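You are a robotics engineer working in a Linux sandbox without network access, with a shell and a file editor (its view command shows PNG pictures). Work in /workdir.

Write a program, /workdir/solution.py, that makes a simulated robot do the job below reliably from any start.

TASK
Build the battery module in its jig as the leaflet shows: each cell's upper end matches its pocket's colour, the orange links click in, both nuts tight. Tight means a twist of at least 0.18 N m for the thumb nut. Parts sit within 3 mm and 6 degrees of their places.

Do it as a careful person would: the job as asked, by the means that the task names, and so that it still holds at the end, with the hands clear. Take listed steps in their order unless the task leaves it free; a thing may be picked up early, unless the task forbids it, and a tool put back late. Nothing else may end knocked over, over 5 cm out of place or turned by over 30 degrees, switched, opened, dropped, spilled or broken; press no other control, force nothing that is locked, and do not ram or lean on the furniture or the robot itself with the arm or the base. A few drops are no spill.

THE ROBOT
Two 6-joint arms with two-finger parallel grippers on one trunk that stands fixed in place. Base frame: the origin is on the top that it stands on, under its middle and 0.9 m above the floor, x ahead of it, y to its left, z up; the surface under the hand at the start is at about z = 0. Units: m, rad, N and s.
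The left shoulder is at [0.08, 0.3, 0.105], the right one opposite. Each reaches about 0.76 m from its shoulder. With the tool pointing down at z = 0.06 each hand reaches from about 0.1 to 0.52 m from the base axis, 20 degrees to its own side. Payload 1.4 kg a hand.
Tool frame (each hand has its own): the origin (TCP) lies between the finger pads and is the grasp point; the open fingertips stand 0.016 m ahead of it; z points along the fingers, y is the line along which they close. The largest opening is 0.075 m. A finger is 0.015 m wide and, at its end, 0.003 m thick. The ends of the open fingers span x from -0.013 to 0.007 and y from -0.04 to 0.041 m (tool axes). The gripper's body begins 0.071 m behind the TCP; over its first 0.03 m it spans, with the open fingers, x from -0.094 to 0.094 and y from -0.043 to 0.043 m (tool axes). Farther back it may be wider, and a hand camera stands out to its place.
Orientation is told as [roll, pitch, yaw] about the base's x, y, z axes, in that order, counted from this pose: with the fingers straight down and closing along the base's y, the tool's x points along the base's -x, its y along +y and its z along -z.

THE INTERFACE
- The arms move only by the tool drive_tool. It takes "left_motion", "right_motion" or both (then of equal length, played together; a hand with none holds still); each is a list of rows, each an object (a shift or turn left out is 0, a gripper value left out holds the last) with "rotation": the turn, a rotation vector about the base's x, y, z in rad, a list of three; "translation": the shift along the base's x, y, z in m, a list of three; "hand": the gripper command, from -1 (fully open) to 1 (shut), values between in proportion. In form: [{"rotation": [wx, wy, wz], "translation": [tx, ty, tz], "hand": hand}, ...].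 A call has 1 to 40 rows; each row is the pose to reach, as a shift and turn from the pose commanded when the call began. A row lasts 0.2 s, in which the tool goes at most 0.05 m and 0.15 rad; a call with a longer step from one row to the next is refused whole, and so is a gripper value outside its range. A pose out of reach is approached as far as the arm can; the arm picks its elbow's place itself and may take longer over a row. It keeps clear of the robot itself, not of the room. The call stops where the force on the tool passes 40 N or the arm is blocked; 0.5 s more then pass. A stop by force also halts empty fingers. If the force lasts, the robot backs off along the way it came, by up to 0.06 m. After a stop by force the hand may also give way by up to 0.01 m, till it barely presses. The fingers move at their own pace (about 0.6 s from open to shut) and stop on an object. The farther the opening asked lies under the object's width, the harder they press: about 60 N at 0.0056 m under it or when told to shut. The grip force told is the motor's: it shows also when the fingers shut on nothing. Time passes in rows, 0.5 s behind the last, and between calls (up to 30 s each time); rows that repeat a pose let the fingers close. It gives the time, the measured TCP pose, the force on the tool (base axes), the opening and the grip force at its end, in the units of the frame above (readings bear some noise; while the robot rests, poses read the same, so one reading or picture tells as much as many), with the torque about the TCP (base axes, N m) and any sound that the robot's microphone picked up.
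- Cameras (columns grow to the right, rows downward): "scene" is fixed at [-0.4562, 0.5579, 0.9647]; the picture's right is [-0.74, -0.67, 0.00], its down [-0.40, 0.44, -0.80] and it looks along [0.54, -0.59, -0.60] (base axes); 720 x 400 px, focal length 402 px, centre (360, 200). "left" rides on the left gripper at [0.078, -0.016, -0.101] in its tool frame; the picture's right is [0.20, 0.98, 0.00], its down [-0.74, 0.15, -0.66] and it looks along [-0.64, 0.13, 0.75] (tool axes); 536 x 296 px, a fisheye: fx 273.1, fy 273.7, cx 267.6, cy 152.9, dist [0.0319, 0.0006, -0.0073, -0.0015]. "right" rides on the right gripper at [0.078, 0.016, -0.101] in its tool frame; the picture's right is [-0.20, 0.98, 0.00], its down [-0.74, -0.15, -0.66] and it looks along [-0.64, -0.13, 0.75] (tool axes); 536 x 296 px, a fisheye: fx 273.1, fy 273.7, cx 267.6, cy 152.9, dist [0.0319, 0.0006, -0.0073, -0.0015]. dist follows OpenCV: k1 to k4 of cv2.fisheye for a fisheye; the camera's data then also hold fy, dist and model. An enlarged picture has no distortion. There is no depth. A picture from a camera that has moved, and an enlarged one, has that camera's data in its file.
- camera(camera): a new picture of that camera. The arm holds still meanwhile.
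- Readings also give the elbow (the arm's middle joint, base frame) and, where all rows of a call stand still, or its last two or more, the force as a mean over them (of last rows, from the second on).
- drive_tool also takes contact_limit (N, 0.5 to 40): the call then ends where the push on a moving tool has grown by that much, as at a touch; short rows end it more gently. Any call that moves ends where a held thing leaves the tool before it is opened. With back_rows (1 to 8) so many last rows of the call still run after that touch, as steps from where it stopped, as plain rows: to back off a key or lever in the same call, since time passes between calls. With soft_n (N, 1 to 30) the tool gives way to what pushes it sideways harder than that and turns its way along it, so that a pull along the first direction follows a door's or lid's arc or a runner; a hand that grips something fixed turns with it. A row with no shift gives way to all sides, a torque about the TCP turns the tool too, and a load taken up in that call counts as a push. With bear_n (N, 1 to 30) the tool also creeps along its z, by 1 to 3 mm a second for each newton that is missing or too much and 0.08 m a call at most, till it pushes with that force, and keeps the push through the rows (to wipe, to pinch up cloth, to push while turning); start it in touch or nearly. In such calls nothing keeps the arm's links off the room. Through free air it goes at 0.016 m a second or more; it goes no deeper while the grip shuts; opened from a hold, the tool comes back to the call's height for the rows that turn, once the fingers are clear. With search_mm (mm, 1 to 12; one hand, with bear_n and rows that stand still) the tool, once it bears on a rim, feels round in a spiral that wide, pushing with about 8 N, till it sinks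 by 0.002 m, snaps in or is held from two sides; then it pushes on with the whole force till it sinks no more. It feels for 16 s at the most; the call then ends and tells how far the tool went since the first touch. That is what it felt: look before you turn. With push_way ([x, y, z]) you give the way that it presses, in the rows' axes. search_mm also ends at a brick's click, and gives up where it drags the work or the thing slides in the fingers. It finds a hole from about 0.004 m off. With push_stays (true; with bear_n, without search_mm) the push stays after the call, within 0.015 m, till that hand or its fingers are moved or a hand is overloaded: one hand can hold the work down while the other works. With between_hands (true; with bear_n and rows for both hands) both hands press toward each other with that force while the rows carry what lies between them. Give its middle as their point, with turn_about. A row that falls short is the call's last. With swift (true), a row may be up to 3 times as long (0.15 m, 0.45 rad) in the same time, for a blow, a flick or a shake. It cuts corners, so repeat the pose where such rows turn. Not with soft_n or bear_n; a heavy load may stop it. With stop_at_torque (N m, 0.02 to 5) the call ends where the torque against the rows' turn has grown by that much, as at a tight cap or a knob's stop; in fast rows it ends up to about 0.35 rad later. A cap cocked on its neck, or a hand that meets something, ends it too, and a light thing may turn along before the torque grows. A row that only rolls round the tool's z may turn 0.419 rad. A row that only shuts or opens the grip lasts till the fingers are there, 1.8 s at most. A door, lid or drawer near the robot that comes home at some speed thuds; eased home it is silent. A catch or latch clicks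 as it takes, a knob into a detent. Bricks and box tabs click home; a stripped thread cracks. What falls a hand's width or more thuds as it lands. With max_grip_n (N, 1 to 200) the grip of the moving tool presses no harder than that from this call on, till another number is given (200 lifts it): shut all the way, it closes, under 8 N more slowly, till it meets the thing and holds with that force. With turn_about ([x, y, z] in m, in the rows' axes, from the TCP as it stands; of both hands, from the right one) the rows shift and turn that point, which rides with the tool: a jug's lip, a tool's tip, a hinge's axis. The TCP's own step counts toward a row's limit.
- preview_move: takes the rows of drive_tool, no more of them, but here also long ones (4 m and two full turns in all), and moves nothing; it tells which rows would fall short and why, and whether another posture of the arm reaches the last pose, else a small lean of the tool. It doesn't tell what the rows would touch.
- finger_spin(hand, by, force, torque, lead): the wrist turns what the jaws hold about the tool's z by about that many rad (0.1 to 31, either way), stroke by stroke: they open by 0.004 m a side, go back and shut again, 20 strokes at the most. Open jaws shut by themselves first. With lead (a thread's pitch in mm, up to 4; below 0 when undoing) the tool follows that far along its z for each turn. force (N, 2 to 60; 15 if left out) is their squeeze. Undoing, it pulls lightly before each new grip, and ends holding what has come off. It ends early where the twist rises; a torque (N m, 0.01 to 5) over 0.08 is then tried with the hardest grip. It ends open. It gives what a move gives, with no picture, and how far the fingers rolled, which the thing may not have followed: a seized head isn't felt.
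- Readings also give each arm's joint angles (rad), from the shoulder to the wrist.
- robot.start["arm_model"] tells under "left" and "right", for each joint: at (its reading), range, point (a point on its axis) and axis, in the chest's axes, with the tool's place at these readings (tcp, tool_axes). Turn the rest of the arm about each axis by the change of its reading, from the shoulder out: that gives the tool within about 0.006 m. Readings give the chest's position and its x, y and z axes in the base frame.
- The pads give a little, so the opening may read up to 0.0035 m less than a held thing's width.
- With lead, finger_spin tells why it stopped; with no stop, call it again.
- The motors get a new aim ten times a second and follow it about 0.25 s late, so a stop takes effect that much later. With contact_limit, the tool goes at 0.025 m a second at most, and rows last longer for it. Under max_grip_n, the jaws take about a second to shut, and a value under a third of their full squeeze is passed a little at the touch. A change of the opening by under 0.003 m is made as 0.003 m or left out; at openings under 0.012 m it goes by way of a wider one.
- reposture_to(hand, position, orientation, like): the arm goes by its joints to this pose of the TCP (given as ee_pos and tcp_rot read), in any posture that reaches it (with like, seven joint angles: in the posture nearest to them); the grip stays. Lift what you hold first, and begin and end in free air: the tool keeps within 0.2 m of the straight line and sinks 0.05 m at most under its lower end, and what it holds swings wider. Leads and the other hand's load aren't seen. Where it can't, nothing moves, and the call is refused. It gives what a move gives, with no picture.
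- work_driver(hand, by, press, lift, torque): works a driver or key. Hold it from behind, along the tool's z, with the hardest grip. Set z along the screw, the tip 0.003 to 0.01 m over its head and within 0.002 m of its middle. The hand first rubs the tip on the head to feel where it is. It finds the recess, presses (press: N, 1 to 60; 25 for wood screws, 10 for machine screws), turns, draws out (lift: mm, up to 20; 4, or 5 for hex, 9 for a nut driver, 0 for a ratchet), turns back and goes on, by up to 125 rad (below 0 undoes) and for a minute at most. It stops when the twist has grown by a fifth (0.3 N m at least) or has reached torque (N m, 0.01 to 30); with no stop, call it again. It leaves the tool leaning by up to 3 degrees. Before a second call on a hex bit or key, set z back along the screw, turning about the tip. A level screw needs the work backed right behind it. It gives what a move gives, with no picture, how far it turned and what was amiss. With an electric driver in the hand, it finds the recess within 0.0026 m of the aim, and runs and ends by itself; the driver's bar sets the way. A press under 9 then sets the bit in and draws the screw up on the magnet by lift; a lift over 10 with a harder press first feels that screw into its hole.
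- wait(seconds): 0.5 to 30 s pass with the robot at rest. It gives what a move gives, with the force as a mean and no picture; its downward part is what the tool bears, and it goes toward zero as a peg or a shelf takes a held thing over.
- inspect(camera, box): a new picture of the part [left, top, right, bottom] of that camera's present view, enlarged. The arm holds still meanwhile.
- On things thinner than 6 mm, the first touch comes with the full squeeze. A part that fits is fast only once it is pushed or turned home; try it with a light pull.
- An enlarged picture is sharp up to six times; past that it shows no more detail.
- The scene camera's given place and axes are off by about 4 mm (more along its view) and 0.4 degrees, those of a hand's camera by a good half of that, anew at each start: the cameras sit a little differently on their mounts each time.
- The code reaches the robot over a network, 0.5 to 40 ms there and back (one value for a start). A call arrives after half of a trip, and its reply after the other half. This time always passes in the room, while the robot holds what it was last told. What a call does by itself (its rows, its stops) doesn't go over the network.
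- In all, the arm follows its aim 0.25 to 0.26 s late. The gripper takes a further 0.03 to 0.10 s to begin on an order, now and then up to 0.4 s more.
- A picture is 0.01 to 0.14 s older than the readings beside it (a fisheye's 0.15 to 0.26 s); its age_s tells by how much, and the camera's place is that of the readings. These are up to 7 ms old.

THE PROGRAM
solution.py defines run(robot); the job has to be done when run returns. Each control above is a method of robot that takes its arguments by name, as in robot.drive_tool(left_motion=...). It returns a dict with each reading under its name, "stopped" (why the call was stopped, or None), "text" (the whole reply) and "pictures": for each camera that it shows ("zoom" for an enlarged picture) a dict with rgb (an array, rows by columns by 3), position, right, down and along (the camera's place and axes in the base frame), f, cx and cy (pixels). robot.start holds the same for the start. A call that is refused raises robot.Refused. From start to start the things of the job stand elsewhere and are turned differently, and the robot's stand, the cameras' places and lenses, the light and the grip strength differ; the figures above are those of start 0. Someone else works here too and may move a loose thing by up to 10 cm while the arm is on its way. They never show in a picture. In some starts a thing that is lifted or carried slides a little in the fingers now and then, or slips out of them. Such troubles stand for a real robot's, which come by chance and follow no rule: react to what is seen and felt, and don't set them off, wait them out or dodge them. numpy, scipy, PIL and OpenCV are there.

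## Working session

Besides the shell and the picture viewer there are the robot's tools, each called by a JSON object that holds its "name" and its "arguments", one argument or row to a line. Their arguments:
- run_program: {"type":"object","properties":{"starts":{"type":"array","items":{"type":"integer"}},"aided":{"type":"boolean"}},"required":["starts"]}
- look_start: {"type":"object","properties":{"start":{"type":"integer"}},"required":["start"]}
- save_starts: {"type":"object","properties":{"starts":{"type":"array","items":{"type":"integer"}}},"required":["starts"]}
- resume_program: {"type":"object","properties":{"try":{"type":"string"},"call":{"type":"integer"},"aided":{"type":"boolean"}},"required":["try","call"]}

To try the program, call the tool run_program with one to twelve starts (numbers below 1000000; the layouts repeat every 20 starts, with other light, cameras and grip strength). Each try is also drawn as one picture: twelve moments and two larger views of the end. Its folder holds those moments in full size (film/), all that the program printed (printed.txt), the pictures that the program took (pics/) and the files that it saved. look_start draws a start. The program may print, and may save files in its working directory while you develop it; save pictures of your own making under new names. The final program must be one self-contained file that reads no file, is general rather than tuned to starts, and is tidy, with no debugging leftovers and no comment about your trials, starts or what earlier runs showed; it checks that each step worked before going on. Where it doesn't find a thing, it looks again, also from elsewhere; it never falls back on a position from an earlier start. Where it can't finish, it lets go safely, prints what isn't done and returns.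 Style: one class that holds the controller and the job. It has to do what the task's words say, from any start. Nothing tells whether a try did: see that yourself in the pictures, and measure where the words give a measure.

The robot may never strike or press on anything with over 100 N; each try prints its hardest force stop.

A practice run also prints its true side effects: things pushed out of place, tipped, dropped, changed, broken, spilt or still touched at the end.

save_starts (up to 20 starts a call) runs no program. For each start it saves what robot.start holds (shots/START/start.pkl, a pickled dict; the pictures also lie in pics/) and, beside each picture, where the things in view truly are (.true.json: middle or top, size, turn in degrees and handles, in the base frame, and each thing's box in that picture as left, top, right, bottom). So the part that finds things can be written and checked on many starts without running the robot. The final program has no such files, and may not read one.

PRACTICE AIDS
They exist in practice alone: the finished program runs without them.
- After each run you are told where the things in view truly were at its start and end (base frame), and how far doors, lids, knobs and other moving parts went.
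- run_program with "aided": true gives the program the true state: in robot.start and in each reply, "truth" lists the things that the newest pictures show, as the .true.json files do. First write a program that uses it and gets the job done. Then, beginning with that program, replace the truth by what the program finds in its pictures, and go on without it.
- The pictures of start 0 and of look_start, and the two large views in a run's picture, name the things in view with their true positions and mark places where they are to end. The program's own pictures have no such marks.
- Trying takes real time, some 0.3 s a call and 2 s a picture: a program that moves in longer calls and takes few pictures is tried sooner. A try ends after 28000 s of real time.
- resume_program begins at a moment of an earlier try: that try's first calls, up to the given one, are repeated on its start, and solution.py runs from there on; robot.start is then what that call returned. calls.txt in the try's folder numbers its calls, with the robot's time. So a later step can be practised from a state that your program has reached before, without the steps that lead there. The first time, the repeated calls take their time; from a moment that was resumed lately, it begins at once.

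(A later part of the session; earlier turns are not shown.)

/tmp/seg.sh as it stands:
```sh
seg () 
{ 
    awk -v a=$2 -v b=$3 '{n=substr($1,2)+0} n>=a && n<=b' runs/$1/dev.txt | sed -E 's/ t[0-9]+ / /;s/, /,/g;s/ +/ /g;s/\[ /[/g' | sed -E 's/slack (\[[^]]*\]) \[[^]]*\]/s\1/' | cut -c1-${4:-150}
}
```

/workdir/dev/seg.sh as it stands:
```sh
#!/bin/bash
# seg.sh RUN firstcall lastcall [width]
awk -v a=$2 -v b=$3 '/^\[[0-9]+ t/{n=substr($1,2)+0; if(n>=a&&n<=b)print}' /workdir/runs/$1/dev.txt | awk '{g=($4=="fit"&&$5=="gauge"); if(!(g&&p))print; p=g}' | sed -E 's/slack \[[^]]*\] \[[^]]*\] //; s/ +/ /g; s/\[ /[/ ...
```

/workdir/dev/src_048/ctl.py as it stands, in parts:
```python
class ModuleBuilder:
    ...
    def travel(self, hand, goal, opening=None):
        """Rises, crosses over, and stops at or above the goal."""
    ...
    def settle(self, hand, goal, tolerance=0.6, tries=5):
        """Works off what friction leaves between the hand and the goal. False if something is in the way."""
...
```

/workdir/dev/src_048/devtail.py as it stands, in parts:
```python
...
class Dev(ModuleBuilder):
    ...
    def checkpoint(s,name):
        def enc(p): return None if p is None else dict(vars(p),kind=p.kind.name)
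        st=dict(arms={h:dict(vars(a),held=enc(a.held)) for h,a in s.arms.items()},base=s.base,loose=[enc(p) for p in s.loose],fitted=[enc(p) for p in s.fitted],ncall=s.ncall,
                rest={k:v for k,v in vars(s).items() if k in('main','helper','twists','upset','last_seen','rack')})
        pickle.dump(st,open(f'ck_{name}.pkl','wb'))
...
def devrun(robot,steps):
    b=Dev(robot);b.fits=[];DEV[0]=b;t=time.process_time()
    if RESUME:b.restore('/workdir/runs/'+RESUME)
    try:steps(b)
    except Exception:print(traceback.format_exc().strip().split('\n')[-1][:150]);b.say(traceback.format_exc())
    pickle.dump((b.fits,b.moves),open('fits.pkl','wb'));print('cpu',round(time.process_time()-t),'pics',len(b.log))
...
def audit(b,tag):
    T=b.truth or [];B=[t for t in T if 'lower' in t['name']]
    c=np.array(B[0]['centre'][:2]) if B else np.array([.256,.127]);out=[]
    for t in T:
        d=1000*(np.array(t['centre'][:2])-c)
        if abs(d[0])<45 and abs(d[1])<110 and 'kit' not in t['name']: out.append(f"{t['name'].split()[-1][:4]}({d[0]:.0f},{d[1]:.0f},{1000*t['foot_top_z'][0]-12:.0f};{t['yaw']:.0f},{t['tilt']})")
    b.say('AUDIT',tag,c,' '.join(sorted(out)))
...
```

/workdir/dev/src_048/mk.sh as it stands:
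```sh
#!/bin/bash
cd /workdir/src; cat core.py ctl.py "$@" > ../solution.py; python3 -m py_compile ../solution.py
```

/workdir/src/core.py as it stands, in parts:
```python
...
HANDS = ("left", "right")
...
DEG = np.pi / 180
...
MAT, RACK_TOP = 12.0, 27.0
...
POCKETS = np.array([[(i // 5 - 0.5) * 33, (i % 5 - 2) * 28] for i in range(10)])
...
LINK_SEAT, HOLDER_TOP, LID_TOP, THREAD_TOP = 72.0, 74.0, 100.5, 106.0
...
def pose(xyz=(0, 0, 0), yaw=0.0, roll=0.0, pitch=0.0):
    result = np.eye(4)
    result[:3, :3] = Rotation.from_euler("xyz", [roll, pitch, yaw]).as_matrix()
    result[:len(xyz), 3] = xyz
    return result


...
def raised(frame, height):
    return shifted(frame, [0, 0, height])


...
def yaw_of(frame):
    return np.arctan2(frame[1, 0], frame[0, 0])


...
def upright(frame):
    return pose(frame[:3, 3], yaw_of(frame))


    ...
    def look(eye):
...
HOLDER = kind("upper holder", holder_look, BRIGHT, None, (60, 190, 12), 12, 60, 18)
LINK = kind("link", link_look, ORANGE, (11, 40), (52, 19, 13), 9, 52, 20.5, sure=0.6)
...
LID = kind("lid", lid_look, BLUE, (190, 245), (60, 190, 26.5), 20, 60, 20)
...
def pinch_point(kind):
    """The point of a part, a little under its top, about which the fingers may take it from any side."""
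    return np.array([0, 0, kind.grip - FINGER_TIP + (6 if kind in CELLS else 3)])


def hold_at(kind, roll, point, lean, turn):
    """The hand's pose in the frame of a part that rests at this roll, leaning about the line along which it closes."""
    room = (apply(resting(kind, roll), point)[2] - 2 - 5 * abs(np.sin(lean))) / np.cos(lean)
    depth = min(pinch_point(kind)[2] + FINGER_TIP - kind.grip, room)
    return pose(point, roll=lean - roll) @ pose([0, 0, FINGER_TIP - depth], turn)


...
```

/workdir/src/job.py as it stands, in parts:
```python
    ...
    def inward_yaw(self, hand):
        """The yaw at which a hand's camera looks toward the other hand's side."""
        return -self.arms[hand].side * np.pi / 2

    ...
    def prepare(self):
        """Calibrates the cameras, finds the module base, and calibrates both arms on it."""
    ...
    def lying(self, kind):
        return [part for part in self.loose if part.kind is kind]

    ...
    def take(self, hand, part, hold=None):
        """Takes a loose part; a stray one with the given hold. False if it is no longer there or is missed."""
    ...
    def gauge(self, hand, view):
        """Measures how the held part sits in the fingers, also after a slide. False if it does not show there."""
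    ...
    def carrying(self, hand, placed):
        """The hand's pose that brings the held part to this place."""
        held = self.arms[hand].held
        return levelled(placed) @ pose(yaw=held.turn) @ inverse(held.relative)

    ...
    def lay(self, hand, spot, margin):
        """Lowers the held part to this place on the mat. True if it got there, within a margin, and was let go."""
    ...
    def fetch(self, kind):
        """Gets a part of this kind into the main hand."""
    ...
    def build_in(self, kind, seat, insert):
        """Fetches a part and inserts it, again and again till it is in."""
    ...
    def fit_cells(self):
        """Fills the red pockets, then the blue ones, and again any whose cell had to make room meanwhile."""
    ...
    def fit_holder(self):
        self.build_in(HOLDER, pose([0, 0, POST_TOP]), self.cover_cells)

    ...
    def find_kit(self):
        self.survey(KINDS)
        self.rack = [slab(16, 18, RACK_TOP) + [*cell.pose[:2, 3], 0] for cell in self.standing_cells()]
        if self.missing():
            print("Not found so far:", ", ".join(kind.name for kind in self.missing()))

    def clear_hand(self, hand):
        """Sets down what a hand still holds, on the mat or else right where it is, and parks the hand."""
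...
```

{"name": "resume_program", "arguments": {
  "try": "048_start225",
  "call": 308,
  "aided": true
}}

```text
start 225: the program ran to its end; ended at 553 s after 120 calls; force stops 0; side effects: none; picture: runs/049_start225/film.png
truly, at the start (base frame, m): module cell middle [0.284, 0.401, 0.045], turned -90.0 degrees; module cell middle [0.284, 0.329, 0.045], turned -90.0 degrees; module cell middle [0.284, 0.365, 0.045], turned -90.0 degrees; module cell middle [0.284, 0.293, 0.045], turned -90.0 degrees; module cell middle [0.284, 0.257, 0.045], turned -90.0 degrees; module cell middle [0.328, 0.401, 0.045], turned -90.0 degrees; module cell middle [0.328, 0.329, 0.045], turned -90.0 degrees; module cell middle [0.328, 0.365, 0.045], turned -90.0 degrees; module cell middle [0.328, 0.293, 0.045], turned -90.0 degrees; module cell middle [0.328, 0.257, 0.045], turned -90.0 degrees; upper cell holder middle [0.356, 0.127, 0.018], turned -90.0 degrees; protection board middle [0.386, 0.329, 0.023], turned -90.0 degrees; module lid middle [0.382, -0.214, 0.026], turned -90.0 degrees; cell link middle [0.286, -0.132, 0.019], turned -90.0 degrees; cell link middle [0.286, -0.17, 0.019], turned -90.0 degrees; cell link middle [0.286, -0.208, 0.019], turned -90.0 degrees
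truly, at the end (base frame, m): module cell middle [0.273, 0.155, 0.05], turned -90.0 degrees; module cell middle [0.273, 0.07, 0.05], turned -1.0 degrees; module cell middle [0.273, 0.099, 0.05], turned -45.0 degrees; module cell middle [0.239, 0.154, 0.05], turned -91.0 degrees; module cell middle [0.24, 0.071, 0.05], turned -93.0 degrees; module cell middle [0.273, 0.183, 0.05], turned -90.0 degrees; module cell middle [0.24, 0.183, 0.05], turned -90.0 degrees; module cell middle [0.273, 0.127, 0.05], turned -90.0 degrees; module cell middle [0.24, 0.127, 0.05], turned -89.0 degrees; module cell middle [0.24, 0.099, 0.05], turned -1.0 degrees; upper cell holder middle [0.256, 0.127, 0.08], turned -90.0 degrees; protection board middle [0.386, 0.329, 0.023], turned -90.0 degrees; module lid middle [0.382, -0.214, 0.026], turned -90.0 degrees; cell link middle [0.256, 0.071, 0.089], turned -89.0 degrees; cell link middle [0.286, -0.17, 0.019], turned -90.0 degrees; cell link middle [0.286, -0.208, 0.019], turned -90.0 degrees
cpu 8 pics 29
```

```bash
cd /workdir; . /tmp/seg.sh; seg 049_start225 312 375 150 | grep -v "^\S* \S* fit track" | head -75
```

```text
[312 p1] fit refine_base 76 0.89 d [0.5 -1.4 0.1] [-0. 0. -0.4]
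[312 p1] << study_module 
[312 p1] >> take left upper holder
[313 p1] l 7 [363.3 125.2 156.5] [2.1 -1.2 -90.5] s[1.1 0.4 -0.6] F [-1.7,0.9,-0.9] w 75.0 0.0 
[314 p2] noticed upp(365,123,0)
[315 p2] l 10 [365.1 123. 50.2] [0.3 -0.2 -90.5] s[0.2 0.4 -2.4] F [-0.6,1.6,0.3] w 75.0 0.2 
[316 p2] l 2 [365.2 123.2 47.1] [-0.1 0. -90.5] s[0.4 0.6 -1.8] F [-0.7,-0.1,-0.1] w 75.0 0.0 
[318 p3] l 13 [366.7 122.9 154.7] [1.7 -1.2 -90.5] s[-1.3 0.6 1.2] F [0.9,-1.2,0.0] w 75.0 0.1 
[318 p3] << take False
[318 p3] >> survey 
[319 p3] l 8 [374.1 107.8 168.6] [3.9 0.3 -125.8] s[0.2 -1.2 -0.7] F [-4.8,3.8,-3.7] w 75.0 0.0 
[320 p4] noticed upp(344,64,0)ASTRAY[0,0,-2]
[320 p4] << survey 
[320 p4] PLAN upper holder [344,64,12,0,0,-2] ('left',[343,39,30,0,0,-92],()) 0.0
[320 p4] >> shift upper holder left
[320 p4] >> take left upper holder
[321 p4] l 7 [342.2 39.9 146.6] [2.9 -2.1 -92.7] s[0.7 -0.7 -2.8] F [-1.4,0.8,0.0] w 75.0 0.1 
[322 p5] noticed upp(343,62,1)ASTRAY[0,0,-2]
[323 p5] l 8 [342.2 35.9 72.8] [0.2 -0.3 -92.3] s[-0.4 1.1 -2.1] F [0.7,-0.5,0.6] w 69.9 0.0 
[324 p5] l 2 [341.6 36.5 69.4] [-0.1 0.1 -92. ] s[-0.2 1.6 -0.9] F [-0.4,0.6,0.9] w 69.9 0.0 
[326 p6] l 4 [341.3 36.3 49.8] [0.3 -0.2 -91.9] s[-0.3 1.2 -1.4] F [0.3,0.6,0.2] w 69.9 0.1 
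[327 p6] l 2 [339.9 37.7 47.2] [-0.1 0.1 -92.3] s[0.7 1.1 -0.4] F [-4.0,4.5,-0.2] w 69.9 0.0 
[328 p6] l 2 [341.1 37.7 48. ] [0.1 -0. -92.3] s[0.6 1. -0.2] F [-0.6,1.9,0.4] w 69.9 0.0 
[330 p7] l 4 [340.6 37.3 30.9] [0.1 -0. -92.2] s[-0. 0.9 0.1] F [0.6,-0.5,1.8] w 69.9 0.2 
[332 p8] l 2 [340.5 37.5 30.9] [0. -0. -92.] s[0.1 0.7 0. ] F [0.0,-0.8,-0.1] w 59.3 28.4 {'max_grip_n': 30} 
[333 p8] l 5 [340.8 36.6 55. ] [-0.3 0.4 -92.1] s[-0.3 0.9 5.9] F [0.4,0.1,-0.7] w 59.3 28.9 
[333 p8] << take True
[333 p8] >> set_down left 
[334 p8] l 6 [340.7 35.2 153.6] [4. -3.8 -92.4] s[-0. 1.6 4.8] F [-0.4,0.7,-1.4] w 59.3 28.6 
[335 p8] l 11 [247.2 -62.6 156.3] [5.3 -0.3 -149.9] s[0.9 0.2 2.2] F [-0.8,0.3,-1.4] w 59.3 28.1 
[336 p9] fit gauge 193 0.85 d [0.2 0.2 0.1] [-0. -0. 0.]
[336 p9] noticed lin(292,-181,1)
[337 p9] l 6 [245.6 -64.2 44.9] [-0.3 -0. -150.3] s[2.3 1.5 -0.3] F [-0.7,0.2,-1.4] w 59.3 28.3 
[338 p9] l 6 [246.5 -64.7 33.3] [-0.2 -0.1 -150.3] s[1.4 2. -7.7] F [-0.6,-2.2,5.3] w 59.3 28.5 
[339 p10] fit gauge 207 0.92 d [-0. -0. 0.1] [0. -0.2 0. ]
[340 p10] l 2 [245.9 -64.6 34.2] [-0.3 -0.1 -150.4] s[2. 1.9 -8.6] F [-0.9,0.6,0.8] w 74.3 0.0 
[341 p10] l 6 [246.1 -64.9 61.3] [-0.4 -0. -150.5] s[-0.2 0.3 2.9] F [0.2,-0.9,0.1] w 74.3 0.0 
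[341 p10] << set_down 
[341 p10] << shift 
[341 p10] >> study_module
[342 p10] l 5 [246.8 -65.4 125.2] [0.5 -0.1 -150.6] s[-0.7 0.5 2.9] F [0.3,0.5,0.1] w 74.3 0.1 
[343 p10] l 11 [264.9 120.3 150.3] [0. 0.4 -91.2] s[-0.4 2.2 -0.8] F [0.6,-1.4,1.0] w 74.3 0.0 
[344 p10] l 3 [264.6 121.3 149.8] [0. 0.4 -91.1] s[-0.1 1.2 -0.3] F [0.4,-2.1,0.2] w 74.3 0.1 
[345 p11] fit refine_base 89 0.9 d [0.6 0.7 0.1] [-0. -0. 0.2]
[345 p11] << study_module 
[345 p11] >> take left upper holder
[346 p11] l 11 [268.9 -52.6 145.3] [3.1 0. -150.2] s[-0.5 0.6 -1.4] F [-0.2,1.1,-0.7] w 74.3 0.1 
[347 p12] noticed upp(269,-53,3) lin(291,-181,1) lin(291,-141,2) thu(228,-145,0)
[348 p12] l 9 [268.8 -53.6 52.9] [0.3 -0. -150.5] s[0.5 0.6 -2.2] F [-0.4,0.2,0.3] w 74.3 0.1 
[349 p12] l 2 [269.6 -53.6 52.1] [0.3 -0. -150.5] s[0.3 1.2 -3.4] F [0.2,0.4,1.1] w 74.3 0.1 
[351 p13] l 4 [268.8 -52.5 36.1] [0.2 -0. -150.4] s[-0.2 1.1 -2.8] F [0.6,-0.1,0.2] w 74.3 0.1 
[352 p13] l 2 [268.5 -51.1 32.1] [-0.2 0. -150.1] s[-0.2 0.7 -1.8] F [0.4,-1.9,1.1] w 74.3 0.1 
[354 p14] l 2 [268.2 -51.3 32.2] [-0.2 0. -150.1] s[-0.2 0.7 -0.6] F [1.0,-0.2,0.6] w 74.3 0.1 
[355 p14] l 2 [268.3 -52. 31.8] [0.2 0. -150.3] s[-0.4 1.3 -0.2] F [1.0,-1.2,2.2] w 59.3 26.1 {'max_grip_n': 30} 
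[356 p14] l 5 [268.1 -50.9 55.6] [-0.7 0.2 -150.2] s[0.3 -1.1 6.1] F [-0.1,-1.4,-1.6] w 59.3 25.3 
[356 p14] << take True
[356 p14] >> thread
[357 p14] l 6 [267.4 -50.8 151.9] [4.1 0.1 -150.4] s[0.6 0. 5.2] F [1.0,-0.8,-0.1] w 59.3 25.7 
[358 p14] l 11 [265.5 121.9 155.3] [-0.5 0.3 -90.8] s[-0.8 1.3 2.2] F [2.9,-4.7,2.2] w 59.3 25.5 
[359 p14] l 3 [265.1 122. 152.4] [-0.6 0.4 -90.7] s[-0.4 1.2 1.6] F [1.7,-0.9,-1.2] w 59.3 26.4 
[360 p15] fit gauge 228 0.9 d [0.1 -0.5 -0.2] [-0. -0.3 -0. ]
[361 p15] l 3 [264.5 122.8 145. ] [-0.7 0.5 -90.7] s[0.2 0.8 0.3] F [0.0,-1.4,-0.2] w 59.3 25.7 
[362 p15] l 2 [265.5 123.4 144.2] [-0.9 0. -90.6] s[-0.4 1. 1.3] F [2.6,-3.5,0.8] w 59.3 25.6 
[363 p15] l 2 [264.7 123.7 144.5] [-0.7 0.1 -90.7] s[-0.4 1. 2.1] F [0.7,-1.4,0.4] w 59.3 25.7 
[364 p16] fit gauge 230 0.91 d [0. -0. 0.] [-0. -0. -0.]
[365 p16] l 7 [264.7 123.4 135.7] [-0.7 -0. -90.6] s[0. 0.3 -0.5] F [-0.1,-0.4,0.0] w 59.3 25.8 
[366 p17] fit gauge 231 0.92 d [0. -0. 0.] [0. -0. -0.]
[367 p17] l 8 [264.4 123.1 104.5] [-0.6 -0.1 -90.6] s[0.5 0.5 -1.3] F [-1.0,0.1,-0.2] w 59.3 26.2 
[368 p17] l 8 [264.2 122.9 91.1] [-0.6 -0. -90.7] s[0.8 0.7 -2.8] F [0.8,-1.3,2.7] w 59.3 25.3 
[368 p17] LOWER True ('upper holder',np.float64(0.3))
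[369 p18] fit gauge 231 0.92 d [0. -0. -0.] [0.1 -0. 0. ]
[369 p18] >> let_go
[370 p18] l 2 [264.5 123.3 89.6] [-0.7 -0. -90.7] s[0.5 0.3 -1.3] F [0.0,-0.7,0.8] w 74.3 0.1 
[371 p18] l 6 [264.5 123.3 117.8] [-0.9 0.2 -90.7] s[-0. -0.1 1.8] F [0.2,-0.9,-0.2] w 74.3 0.0 
[372 p19] << let_go True
```

```bash
cd /workdir/src; cat > x12.py <<'EOF'
def run(robot):
    def go(b):
        global holds_for
        b.prepare();b.find_kit()
        seed=int(robot.start['pictures']['scene']['rgb'].sum());rng=np.random.default_rng(seed)
        central=rng.random()<.5;dy=rng.uniform(-25,10);print('central only',central,'dy',round(dy))
        def put(hand,part,hold,spot):
            assert b.take(hand,part,hold)
            if np.cos(yaw_of(b.carrying(hand,spot))-b.inward_yaw(hand)/2)<0: spot=spot@pose(yaw=np.pi)
            b.travel(hand,b.carrying(hand,raised(spot,30)));b.gauge(hand,b.look(hand));b.settle(hand,b.carrying(hand,raised(spot,30)));assert b.lay(hand,spot,6)
        b.fetch(HOLDER);spot=upright(b.base)@pose([76,dy]);h=b.main
        b.travel(h,b.carrying(h,raised(spot,30)));b.gauge(h,b.look(h));assert b.lay(h,spot,6)
        link=max(b.lying(LINK),key=lambda p:p.pose[1,3]);lid=b.lying(LID)[0]
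        hold=hold_at(LINK,0,pinch_point(LINK),0,0)
        put(b.helper,link,hold,pose([lid.pose[0,3]-30-26-7,link.pose[1,3]-rng.uniform(0,8),MAT],rng.normal(0,2)*DEG))
        b.fit_cells()
        if central:
            old=holds_for;holds_for=lambda k,r:[x for x in old(k,r) if k is not HOLDER or abs(x[1,3])<5]
        b.fit_holder();audit(b,'holder');b.checkpoint('holder')
        for y in POCKETS[:2,1]: b.build_in(LINK,pose([0,y,LINK_SEAT]),b.insert_link)
        audit(b,'link')
        for h in HANDS:b.clear_hand(h)
    devrun(robot,go)
EOF
./mk.sh job.py devtail.py x12.py
```

```text
(no output)
```

{"name": "run_program", "arguments": {
  "starts": [232,233,234,235,236],
  "aided": true
}}

```text
start 232: the program ran to its end; ended at 689 s after 538 calls; force stops 0; side effects: none; picture: runs/050_start232/film.png
truly, at the start (base frame, m): module cell middle [0.284, 0.401, 0.045], turned -90.0 degrees; module cell middle [0.284, 0.329, 0.045], turned -90.0 degrees; module cell middle [0.284, 0.365, 0.045], turned -90.0 degrees; module cell middle [0.284, 0.293, 0.045], turned -90.0 degrees; module cell middle [0.284, 0.257, 0.045], turned -90.0 degrees; module cell middle [0.328, 0.401, 0.045], turned -90.0 degrees; module cell middle [0.328, 0.329, 0.045], turned -90.0 degrees; module cell middle [0.328, 0.365, 0.045], turned -90.0 degrees; module cell middle [0.328, 0.293, 0.045], turned -90.0 degrees; module cell middle [0.328, 0.257, 0.045], turned -90.0 degrees; upper cell holder middle [0.356, 0.127, 0.018], turned -90.0 degrees; protection board middle [0.386, 0.329, 0.023], turned -90.0 degrees; module lid middle [0.382, -0.214, 0.026], turned -90.0 degrees; cell link middle [0.286, -0.132, 0.019], turned -90.0 degrees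; cell link middle [0.286, -0.17, 0.019], turned -90.0 degrees; cell link middle [0.286, -0.208, 0.019], turned -90.0 degrees
truly, at the end (base frame, m): module cell middle [0.273, 0.155, 0.05], turned -90.0 degrees; module cell middle [0.273, 0.071, 0.05], turned -119.0 degrees; module cell middle [0.273, 0.099, 0.05], turned -45.0 degrees; module cell middle [0.24, 0.155, 0.05], turned -88.0 degrees; module cell middle [0.239, 0.071, 0.05], turned -82.0 degrees; module cell middle [0.273, 0.183, 0.05], turned -90.0 degrees; module cell middle [0.24, 0.183, 0.05], turned -89.0 degrees; module cell middle [0.273, 0.127, 0.05], turned -90.0 degrees; module cell middle [0.24, 0.127, 0.05], turned -90.0 degrees; module cell middle [0.239, 0.099, 0.05], turned -74.0 degrees; upper cell holder middle [0.256, 0.127, 0.08], turned -90.0 degrees; protection board middle [0.386, 0.329, 0.023], turned -90.0 degrees; module lid middle [0.382, -0.214, 0.026], turned -90.0 degrees; cell link middle [0.256, 0.071, 0.089], turned -90.0 degrees; cell link middle [0.256, 0.099, 0.089], turned -90.0 degrees; cell link middle [0.286, -0.208, 0.019], turned -90.0 degrees
central only False dy -19
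cpu 41 pics 130

start 233: the program ran to its end; ended at 112 s after 76 calls; force stops 0; side effects: none; picture: runs/050_start233/film.png
truly, at the start (base frame, m): module cell middle [0.284, 0.401, 0.045], turned -90.0 degrees; module cell middle [0.284, 0.329, 0.045], turned -90.0 degrees; module cell middle [0.284, 0.365, 0.045], turned -90.0 degrees; module cell middle [0.284, 0.293, 0.045], turned -90.0 degrees; module cell middle [0.284, 0.257, 0.045], turned -90.0 degrees; module cell middle [0.328, 0.401, 0.045], turned -90.0 degrees; module cell middle [0.328, 0.329, 0.045], turned -90.0 degrees; module cell middle [0.328, 0.365, 0.045], turned -90.0 degrees; module cell middle [0.328, 0.293, 0.045], turned -90.0 degrees; module cell middle [0.328, 0.257, 0.045], turned -90.0 degrees; upper cell holder middle [0.356, 0.127, 0.018], turned -90.0 degrees; protection board middle [0.386, 0.329, 0.023], turned -90.0 degrees; module lid middle [0.382, -0.214, 0.026], turned -90.0 degrees; cell link middle [0.286, -0.132, 0.019], turned -90.0 degrees; cell link middle [0.286, -0.17, 0.019], turned -90.0 degrees; cell link middle [0.286, -0.208, 0.019], turned -90.0 degrees
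truly, at the end (base frame, m): module cell middle [0.284, 0.401, 0.045], turned -90.0 degrees; module cell middle [0.284, 0.329, 0.045], turned -90.0 degrees; module cell middle [0.284, 0.365, 0.045], turned -90.0 degrees; module cell middle [0.284, 0.293, 0.045], turned -90.0 degrees; module cell middle [0.284, 0.257, 0.045], turned -90.0 degrees; module cell middle [0.328, 0.401, 0.045], turned -90.0 degrees; module cell middle [0.328, 0.329, 0.045], turned -90.0 degrees; module cell middle [0.328, 0.365, 0.045], turned -90.0 degrees; module cell middle [0.328, 0.293, 0.045], turned -90.0 degrees; module cell middle [0.328, 0.257, 0.045], turned -90.0 degrees; upper cell holder middle [0.333, 0.108, 0.018], turned -90.0 degrees; protection board middle [0.386, 0.329, 0.023], turned -90.0 degrees; module lid middle [0.382, -0.214, 0.026], turned -90.0 degrees; cell link middle [0.263, -0.036, 0.019], turned -72.0 degrees; cell link middle [0.286, -0.17, 0.019], turned -90.0 degrees; cell link middle [0.286, -0.208, 0.019], turned -90.0 degrees
central only False dy -16
AssertionError
cpu 10 pics 28

start 234: the program ran to its end; ended at 794 s after 594 calls; force stops 0; side effects: none; picture: runs/050_start234/film.png
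truly, at the start (base frame, m): module cell middle [0.284, 0.401, 0.045], turned -90.0 degrees; module cell middle [0.284, 0.329, 0.045], turned -90.0 degrees; module cell middle [0.284, 0.365, 0.045], turned -90.0 degrees; module cell middle [0.284, 0.293, 0.045], turned -90.0 degrees; module cell middle [0.284, 0.257, 0.045], turned -90.0 degrees; module cell middle [0.328, 0.401, 0.045], turned -90.0 degrees; module cell middle [0.328, 0.329, 0.045], turned -90.0 degrees; module cell middle [0.328, 0.365, 0.045], turned -90.0 degrees; module cell middle [0.328, 0.293, 0.045], turned -90.0 degrees; module cell middle [0.328, 0.257, 0.045], turned -90.0 degrees; upper cell holder middle [0.356, 0.127, 0.018], turned -90.0 degrees; protection board middle [0.386, 0.329, 0.023], turned -90.0 degrees; module lid middle [0.382, -0.214, 0.026], turned -90.0 degrees; cell link middle [0.286, -0.132, 0.019], turned -90.0 degrees; cell link middle [0.286, -0.17, 0.019], turned -90.0 degrees; cell link middle [0.286, -0.208, 0.019], turned -90.0 degrees
truly, at the end (base frame, m): module cell middle [0.272, 0.155, 0.05], turned -90.0 degrees; module cell middle [0.273, 0.071, 0.05], turned -120.0 degrees; module cell middle [0.273, 0.099, 0.05], turned -46.0 degrees; module cell middle [0.24, 0.155, 0.05], turned -91.0 degrees; module cell middle [0.239, 0.071, 0.05], turned -90.0 degrees; module cell middle [0.273, 0.183, 0.05], turned -90.0 degrees; module cell middle [0.239, 0.183, 0.05], turned -90.0 degrees; module cell middle [0.273, 0.127, 0.05], turned -90.0 degrees; module cell middle [0.239, 0.127, 0.05], turned -89.0 degrees; module cell middle [0.239, 0.099, 0.05], turned -161.0 degrees; upper cell holder middle [0.256, 0.127, 0.08], turned 90.0 degrees;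 protection board middle [0.386, 0.329, 0.023], turned -90.0 degrees; module lid middle [0.382, -0.214, 0.026], turned -90.0 degrees; cell link middle [0.256, 0.071, 0.089], turned -90.0 degrees; cell link middle [0.286, -0.17, 0.019], turned -92.0 degrees; cell link middle [0.256, 0.099, 0.089], turned -89.0 degrees
central only False dy -11
cpu 54 pics 153

start 235: the program ran to its end; ended at 962 s after 732 calls; force stops 0; side effects: none; picture: runs/050_start235/film.png
truly, at the start (base frame, m): module cell middle [0.284, 0.401, 0.045], turned -90.0 degrees; module cell middle [0.284, 0.329, 0.045], turned -90.0 degrees; module cell middle [0.284, 0.365, 0.045], turned -90.0 degrees; module cell middle [0.284, 0.293, 0.045], turned -90.0 degrees; module cell middle [0.284, 0.257, 0.045], turned -90.0 degrees; module cell middle [0.328, 0.401, 0.045], turned -90.0 degrees; module cell middle [0.328, 0.329, 0.045], turned -90.0 degrees; module cell middle [0.328, 0.365, 0.045], turned -90.0 degrees; module cell middle [0.328, 0.293, 0.045], turned -90.0 degrees; module cell middle [0.328, 0.257, 0.045], turned -90.0 degrees; upper cell holder middle [0.356, 0.127, 0.018], turned -90.0 degrees; protection board middle [0.386, 0.329, 0.023], turned -90.0 degrees; module lid middle [0.382, -0.214, 0.026], turned -90.0 degrees; cell link middle [0.286, -0.132, 0.019], turned -90.0 degrees; cell link middle [0.286, -0.17, 0.019], turned -90.0 degrees; cell link middle [0.286, -0.208, 0.019], turned -90.0 degrees
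truly, at the end (base frame, m): module cell middle [0.272, 0.155, 0.05], turned -93.0 degrees; module cell middle [0.272, 0.071, 0.05], turned 90.0 degrees; module cell middle [0.272, 0.099, 0.05], turned 11.0 degrees; module cell middle [0.239, 0.155, 0.05], turned -93.0 degrees; module cell middle [0.239, 0.071, 0.05], turned -83.0 degrees; module cell middle [0.273, 0.183, 0.05], turned -109.0 degrees; module cell middle [0.239, 0.183, 0.05], turned -87.0 degrees; module cell middle [0.272, 0.126, 0.05], turned -92.0 degrees; module cell middle [0.239, 0.127, 0.05], turned -90.0 degrees; module cell middle [0.239, 0.099, 0.05], turned -14.0 degrees; upper cell holder middle [0.255, 0.127, 0.08], turned -90.0 degrees; protection board middle [0.386, 0.329, 0.023], turned -90.0 degrees; module lid middle [0.382, -0.214, 0.026], turned -90.0 degrees; cell link middle [0.301, -0.087, 0.019], turned 30.0 degrees; cell link middle [0.255, 0.071, 0.089], turned 91.0 degrees; cell link middle [0.255, 0.099, 0.089], turned -89.0 degrees
central only True dy -12
cpu 64 pics 175

start 236: the program ran to its end; ended at 933 s after 704 calls; force stops 0; side effects: none; picture: runs/050_start236/film.png
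truly, at the start (base frame, m): module cell middle [0.284, 0.401, 0.045], turned -90.0 degrees; module cell middle [0.284, 0.329, 0.045], turned -90.0 degrees; module cell middle [0.284, 0.365, 0.045], turned -90.0 degrees; module cell middle [0.284, 0.293, 0.045], turned -90.0 degrees; module cell middle [0.284, 0.257, 0.045], turned -90.0 degrees; module cell middle [0.328, 0.401, 0.045], turned -90.0 degrees; module cell middle [0.328, 0.329, 0.045], turned -90.0 degrees; module cell middle [0.328, 0.365, 0.045], turned -90.0 degrees; module cell middle [0.328, 0.293, 0.045], turned -90.0 degrees; module cell middle [0.328, 0.257, 0.045], turned -90.0 degrees; upper cell holder middle [0.356, 0.127, 0.018], turned -90.0 degrees; protection board middle [0.386, 0.329, 0.023], turned -90.0 degrees; module lid middle [0.382, -0.214, 0.026], turned -90.0 degrees; cell link middle [0.286, -0.132, 0.019], turned -90.0 degrees; cell link middle [0.286, -0.17, 0.019], turned -90.0 degrees; cell link middle [0.286, -0.208, 0.019], turned -90.0 degrees
truly, at the end (base frame, m): module cell middle [0.272, 0.155, 0.05], turned -89.0 degrees; module cell middle [0.273, 0.071, 0.05], turned -120.0 degrees; module cell middle [0.272, 0.099, 0.05], turned -45.0 degrees; module cell middle [0.239, 0.154, 0.05], turned -90.0 degrees; module cell middle [0.239, 0.071, 0.05], turned -90.0 degrees; module cell middle [0.273, 0.127, 0.05], turned -136.0 degrees; module cell middle [0.239, 0.183, 0.05], turned -90.0 degrees; module cell middle [0.272, 0.183, 0.05], turned 133.0 degrees; module cell middle [0.239, 0.127, 0.05], turned -90.0 degrees; module cell middle [0.239, 0.099, 0.05], turned 0.0 degrees; upper cell holder middle [0.256, 0.127, 0.08], turned 90.0 degrees; protection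 board middle [0.386, 0.329, 0.023], turned -90.0 degrees; module lid middle [0.382, -0.214, 0.026], turned -90.0 degrees; cell link middle [0.256, 0.071, 0.089], turned -90.0 degrees; cell link middle [0.256, 0.099, 0.089], turned -90.0 degrees; cell link middle [0.286, -0.208, 0.019], turned -90.0 degrees
central only True dy 2
cpu 59 pics 164
```

```bash
cd /workdir; for s in 232 234 235 236; do echo == $s; grep -E "PLAN|DROPPED|<< take False|>> shift|LOWER False|let_go False|AUDIT" runs/050_start$s/dev.txt | sed -E 's/ t[0-9]+ / /;s/, /,/g' | cut -c1-125; done; echo; . /tmp/seg.sh; seg 050_start233 62 76 160 | tail -22
```

```text
== 232
[365 p93] PLAN upper holder [329,109,12,0,0,0] ('left',[329,59,30,0,0,-90],()) 0.0
[365 p93] >> shift upper holder left
[425 p109] AUDIT holder [0.26 0.13] cell(-16,0,5;-90,0) cell(-16,28,5;-88,180) cell(-16,56,5;-89,0) cell(-17,-27,5;-74,180) c
[425 p109] PLAN link [317,-144,14,0,0,-3] ('right',[317,-144,34,0,0,-3],()) 0.0
[425 p109] >> shift link right
[486 p120] >> shift link right
[536 p130] AUDIT link [0.26 0.13] cell(-16,0,5;-90,0) cell(-16,28,5;-88,180) cell(-16,56,5;-89,0) cell(-17,-28,5;-74,180) cel
== 234
[342 p93] PLAN upper holder [331,118,12,0,0,0] None 0.0
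[342 p93] >> shift blue cell left 
[365 p99] PLAN upper holder [332,119,12,0,0,0] ('left',[332,194,30,0,0,90],()) 0.0
[365 p99] >> shift upper holder left
[469 p127] AUDIT holder [0.26 0.13] cell(-16,28,5;-91,180) cell(-17,-28,5;-162,180) cell(-17,-56,5;-90,0) cell(-17,0,5;-90,0)
[469 p127] PLAN link [320,-144,14,0,0,-3] ('right',[320,-144,34,0,0,-3],()) 0.0
[469 p127] >> shift link right
[524 p138] PLAN link [285,-211,20,-3,0,0] ('right',[285,-210,41,-3,0,0],()) 0.0
[524 p138] >> shift link right
[549 p145] PLAN link [283,-282,9,-2,8,-2] ('right',[283,-281,29,-2,-7,-2],()) 0.0
[549 p145] >> shift link right
[555 p147] << take False
[592 p153] AUDIT link [0.26 0.13] cell(-16,28,5;-91,180) cell(-17,-28,5;-161,180) cell(-17,-56,5;-90,0) cell(-17,0,5;-89,0) c
== 235
[365 p91] DROPPED {'blue cell'} [322. 407. 124.]
[393 p98] PLAN upper holder [331,118,12,0,0,0] None 0.0
[393 p98] >> shift red cell left 
[417 p104] PLAN upper holder [333,119,14,0,0,0] None 0.0
[417 p104] >> shift blue cell left 
[555 p137] AUDIT holder [0.26 0.13] cell(-17,-28,5;-13,180) cell(-17,-56,5;-83,0) cell(-17,0,5;-89,0) cell(-17,27,5;-93,180) 
[555 p137] PLAN link [320,-140,13,0,0,-3] ('right',[320,-140,34,0,0,-3],()) 0.0
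[555 p137] >> shift link right
[587 p145] << take False
[590 p146] PLAN link [286,-208,20,-3,0,0] ('right',[286,-207,41,-3,0,0],()) 0.0
[590 p146] >> shift link right
[613 p153] PLAN link [284,-166,7,-1,6,1] ('right',[286,-165,27,-6,-1,-89],()) 0.0
[613 p153] >> shift link right
[637 p159] PLAN link [319,-106,11,0,0,-58] ('right',[319,-106,32,0,0,122],()) 0.0
[637 p159] >> shift link right
[730 p175] AUDIT link [0.26 0.13] cell(-17,-28,5;-14,180) cell(-17,-56,5;-83,0) cell(-17,1,5;-90,0) cell(-17,29,5;-93,180) ce
== 236
[384 p92] PLAN upper holder [331,131,11,0,0,0] None 0.0
[384 p92] >> shift red cell left 
[408 p98] PLAN upper holder [330,127,13,0,0,0] None 0.0
[408 p98] >> shift blue cell left 
[432 p104] PLAN upper holder [330,126,13,0,0,0] None 0.0
[432 p104] >> shift blue cell left 
[588 p143] AUDIT holder [0.26 0.13] cell(-16,-28,5;0,180) cell(-16,-56,5;-90,0) cell(-16,0,5;-90,0) cell(-16,56,5;-90,0) cell
[588 p143] PLAN link [318,-147,14,0,0,-4] ('right',[318,-147,34,0,0,-4],()) 0.0
[588 p143] >> shift link right
[650 p154] >> shift link right
[702 p164] AUDIT link [0.26 0.13] cell(-16,0,5;-90,0) cell(-16,56,5;-90,0) cell(-17,-28,5;0,180) cell(-17,-56,5;-90,0) cell(-

[62 p25] fit gauge 247 0.96 d [-0. -0.4 -3.9] [-1.5 0.4 -0.4]
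[63 p25] l 6 [333.6 104.9 48.3] [0.1 1.4 -90.5] s[-0.3 2.1 -0.4] F [0.5,0.4,-0.1] w 59.2 30.5 
[64 p25] l 6 [333.8 104.7 32.5] [0.2 1.2 -90.4] s[-0.4 2.3 -3.6] F [1.3,-1.1,2.4] w 59.2 30.5 
[65 p26] fit gauge 256 1.0 d [-0. 0.1 0.1] [0.4 -0. 0. ]
[66 p26] l 2 [334.8 104.9 32.4] [0.3 1.2 -90.9] s[-1.4 2.1 -3.5] F [-0.4,-0.7,0.9] w 74.2 0.0 
[67 p26] l 6 [335.1 104.9 60.8] [0. 1.5 -90.9] s[-0.3 -0. 1.6] F [1.7,-0.9,0.0] w 74.2 0.2 
[67 p26] >> take right link
[68 p26] l 4 [335.3 105. 113.4] [0. 1.5 -90.9] s[-0.2 -0.1 0.1] F [-0.8,1.4,-0.8] w 74.2 0.0 
[69 p26] l 15 [250.7 379.1 168.4] [0.1 0.2 -22.4] s[-0.8 0.8 -0.4] F [-0.9,-0.5,-1.0] w 74.2 0.0 
[70 p26] r 12 [284.6 -137.9 167.4] [0.2 -0.2 -0.3] s[-1. 2.7 0.6] F [-0.5,-1.4,-1.4] w 75.0 0.1 
[71 p27] noticed lin(282,-288,0) lin(282,-212,-1) lin(282,-250,-0) lin(282,-136,-0) lin(282,-174,-1) lid(378,-218,-0) thu(220,-187,0) thu(221,-139,-0)
[72 p27] r 9 [282.2 -136.5 71.9] [0.3 -0.2 -0.7] s[0.2 1. -1.8] F [0.3,0.1,0.6] w 28.3 0.1 
[73 p27] r 2 [281.5 -135.7 68.7] [-0.1 0.2 -0.4] s[1.2 1.1 -0.4] F [-1.1,-0.6,-0.7] w 28.3 0.1 
[74 p27] r 2 [283.9 -134.5 70. ] [0. 0.1 -0.4] s[-0.3 0.1 -0.3] F [0.7,0.5,0.7] w 28.3 0.1 
[75 p28] fit track 0 0.0 d [0. 0. 0.] [0. 0. 0.]
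[75 p28] fit track 8 0.1 d [0.1 -11.2 0.1] [0. 0. 2.4]
[76 p28] r 12 [282.5 -135.8 168.5] [0.1 0.1 -0.5] s[-0.1 0.2 -0.5] F [-2.1,-0.4,-0.9] w 28.3 0.1 
[76 p28] << take False
[76 p28] Traceback (most recent call last):
```

```bash
cd /workdir; grep -E "noticed.*ASTRAY" runs/050_start23[45]/dev.txt runs/048_*/dev.txt runs/047_start610/dev.txt | grep -E "lin\([-0-9,]*\)ASTRAY" | sed -E 's/runs\///;s/\/dev.txt//;s/ t[0-9]+ / /;s/, /,/g' | cut -c1-230; . /tmp/seg.sh; seg 050_start235 583 660 150 | grep -E ">>|<<|notic|PLAN|fit " | cut -c1-150
```

```text
050_start234:[395 p108] noticed upp(309,-30,4) lin(318,-142,1)ASTRAY[0,0,-3]
050_start234:[410 p111] noticed lin(287,-176,1) lin(321,-145,1)ASTRAY[0,0,-3]
050_start234:[445 p120] noticed upp(250,-51,5) lin(286,-176,1) lin(320,-144,2)ASTRAY[0,0,-3] thu(222,-140,0)
050_start234:[473 p128] noticed lin(283,-242,-1) lin(283,-167,-2) lin(283,-204,-1) lin(283,-280,-1) lin(314,-136,1)ASTRAY[-1,8,-3] lid(379,-209,-1) thu(221,-180,1) thu(221,-132,0)
050_start234:[499 p134] noticed lin(239,-78,2) lin(284,-173,7) lin(285,-211,8)ASTRAY[-3,0,0] thu(220,-142,1)
050_start234:[529 p140] noticed lin(282,-243,-1) lin(281,-167,-0) lin(283,-282,-3)ASTRAY[-2,8,-2] lin(283,-204,-3)ASTRAY[3,6,0] lid(379,-210,-3) thu(220,-181,0) thu(220,-134,0)
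050_start234:[552 p146] noticed lin(282,-243,-3)ASTRAY[-2,7,0] lin(283,-281,-4)ASTRAY[1,7,0] lin(283,-166,-8) lid(379,-211,-6) thu(220,-182,-0) thu(220,-135,-0)
050_start235:[459 p115] noticed lin(286,-173,2) lin(321,-140,1)ASTRAY[0,0,-2]
050_start235:[525 p130] noticed upp(253,-51,4) lin(285,-174,2) lin(320,-140,1)ASTRAY[0,0,-3] thu(221,-140,-0)
050_start235:[559 p138] noticed lin(283,-165,-2) lin(284,-241,-1) lin(284,-279,-0) lin(317,-132,-1)ASTRAY[0,8,-2] lin(284,-203,-1) lid(380,-208,-1) thu(221,-179,0) thu(221,-131,-0)
050_start235:[583 p144] noticed lin(240,-77,2) lin(286,-170,8) lin(286,-208,8)ASTRAY[-3,0,0] thu(221,-189,-0) thu(221,-140,0)
050_start235:[590 p146] noticed lin(323,-107,-0)ASTRAY[0,0,-58] thu(225,-181,0) thu(225,-133,1)
050_start235:[593 p148] noticed lin(318,-108,-2)ASTRAY[0,0,-58] lin(283,-242,-1) lin(284,-166,-5)ASTRAY[-1,6,1] lin(287,-282,-8) lin(283,-204,0)ASTRAY[-1,10,0] lid(380,-209,-3) thu(221,-181,-0) thu(221,-133,-0)
050_start235:[608 p152] noticed lin(320,-104,-1)ASTRAY[0,0,-58] thu(223,-129,0)
050_start235:[616 p154] noticed lin(286,-279,-1) lin(285,-241,-1) lin(241,-74,-2) lin(321,-108,-4)ASTRAY[1,-1,-58] lin(285,-165,-1) lid(381,-210,-4) thu(224,-179,0) thu(224,-132,0)
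050_start235:[632 p158] noticed lin(239,-72,1) lin(319,-106,-1)ASTRAY[0,0,-58]
050_start235:[640 p160] noticed lin(325,-34,-1) lin(243,-75,-1) lin(322,-109,-0)ASTRAY[0,0,-58] thu(225,-134,-0) thu(225,-182,-0)
047_start610:[408 p107] noticed lin(274,-87,-1) lin(290,-279,-0)ASTRAY[-2,6,-1] lin(290,-203,-3) lin(290,-240,-0)ASTRAY[0,7,0] lid(386,-208,-1) thu(227,-131,-0) thu(227,-179,0)
[583 p144] noticed lin(240,-77,2) lin(286,-170,8) lin(286,-208,8)ASTRAY[-3,0,0] thu(221,-189,-0) thu(221,-140,0)
[586 p145] fit track 0 0.0 d [0. 0. 0.] [0. 0. 0.]
[586 p145] fit track 0 0.0 d [0. 0. 0.] [0. 0. 0.]
[586 p145] fit track 0 0.0 d [0. 0. 0.] [0. 0. 0.]
[586 p145] fit track 0 0.0 d [0. 0. 0.] [0. 0. 0.]
[587 p145] << take False
[587 p145] >> survey 
[590 p146] noticed lin(323,-107,-0)ASTRAY[0,0,-58] thu(225,-181,0) thu(225,-133,1)
[590 p146] << survey 
[590 p146] PLAN link [286,-208,20,-3,0,0] ('right',[286,-207,41,-3,0,0],()) 0.0
[590 p146] >> shift link right
[590 p146] >> take right link
[593 p148] fit scrutinise 74 0.93 d [0.1 -0.1 -0.4] [-0.3 0.5 0.1]
[593 p148] noticed lin(318,-108,-2)ASTRAY[0,0,-58] lin(283,-242,-1) lin(284,-166,-5)ASTRAY[-1,6,1] lin(287,-282,-8) lin(283,-204,0)ASTRAY[-1,10,0] lid
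[596 p149] fit track 79 0.99 d [-0.3 1.6 0.3] [-0. -0. -0.3]
[596 p149] fit track 79 0.99 d [-0.3 1.6 0.3] [-0. -0. -0.3]
[600 p150] fit track 78 0.97 d [0.4 0.9 0.3] [-0. -0. 0.1]
[600 p150] fit track 78 0.97 d [0.5 0.9 0.2] [-0. -0. 0.1]
[603 p151] fit track 72 0.9 d [0.7 0.4 -0.2] [-0.1 -0.1 -0. ]
[603 p151] fit track 73 0.91 d [0.7 0.4 -0.2] [-0.1 -0.1 -0.1]
[605 p151] << take True
[605 p151] >> set_down right 
[608 p152] fit gauge 35 0.71 d [0.2 -0.2 -0.9] [0.6 0.5 -0.5]
[608 p152] noticed lin(320,-104,-1)ASTRAY[0,0,-58] thu(223,-129,0)
[611 p153] fit gauge 53 1.0 d [-0.2 0.4 -0. ] [0.7 0.3 0. ]
[613 p153] << set_down 
[613 p153] << shift 
[613 p153] >> survey 
[613 p153] << survey 
[613 p153] PLAN link [284,-166,7,-1,6,1] ('right',[286,-165,27,-6,-1,-89],()) 0.0
[613 p153] >> shift link right
[613 p153] >> take right link
[616 p154] noticed lin(286,-279,-1) lin(285,-241,-1) lin(241,-74,-2) lin(321,-108,-4)ASTRAY[1,-1,-58] lin(285,-165,-1) lid(381,-210,-4) thu(224,-179,0
[619 p155] fit track 79 0.99 d [0.9 1.8 -2.4] [-0. -0. 0.3]
[619 p155] fit track 80 1.0 d [0.9 1.8 -2.5] [-0. -0. 0.3]
[622 p156] fit track 76 0.95 d [0.3 -0.1 -0.5] [-0. -0. -0.1]
[622 p156] fit track 75 0.94 d [0.3 -0.1 -0.6] [-0. -0. -0.1]
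[626 p157] fit track 78 0.97 d [-0.1 0.6 0.1] [-0.1 -0. 0.1]
[626 p157] fit track 78 0.97 d [-0.1 0.6 0.1] [-0.1 -0. 0.1]
[629 p157] << take True
[629 p157] >> set_down right 
[632 p158] fit gauge 58 1.0 d [0.1 -0.2 0.3] [-0.2 -0.4 -0.1]
[632 p158] noticed lin(239,-72,1) lin(319,-106,-1)ASTRAY[0,0,-58]
[635 p159] fit gauge 58 1.0 d [-0.1 0.1 -0.4] [1.7 -2.5 -0. ]
[637 p159] << set_down 
[637 p159] << shift 
[637 p159] >> survey 
[637 p159] << survey 
[637 p159] PLAN link [319,-106,11,0,0,-58] ('right',[319,-106,32,0,0,122],()) 0.0
[637 p159] >> shift link right
[637 p159] >> take right link
[640 p160] noticed lin(325,-34,-1) lin(243,-75,-1) lin(322,-109,-0)ASTRAY[0,0,-58] thu(225,-134,-0) thu(225,-182,-0)
[643 p161] fit track 78 0.97 d [-0.5 3.3 -1.1] [-0.1 -0. 0. ]
[643 p161] fit track 78 0.97 d [-0.5 3.2 -1. ] [-0.1 -0. 0. ]
[646 p162] fit track 78 0.97 d [-1.5 2.4 -1. ] [-0.1 -0. 0.2]
[646 p162] fit track 79 0.99 d [-1.6 2.4 -1. ] [-0.1 0. 0.3]
[649 p163] fit track 78 0.97 d [0.2 0.4 0.3] [0. 0. 0.1]
[649 p163] fit track 78 0.97 d [0.3 0.4 0.4] [-0. 0. 0.]
[651 p163] << take True
[651 p163] >> set_down right 
[654 p164] fit gauge 50 0.98 d [-0.1 0.1 0.2] [0.1 -0.8 0.2]
[654 p164] noticed lin(240,-71,-2) lin(322,-30,-3) thu(223,-176,-1) thu(222,-128,-0)
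[657 p165] fit gauge 51 1.0 d [0. 0.1 0.1] [-0. -0. 0.2]
[659 p165] << set_down 
[659 p165] << shift 
[659 p165] >> take left link
```

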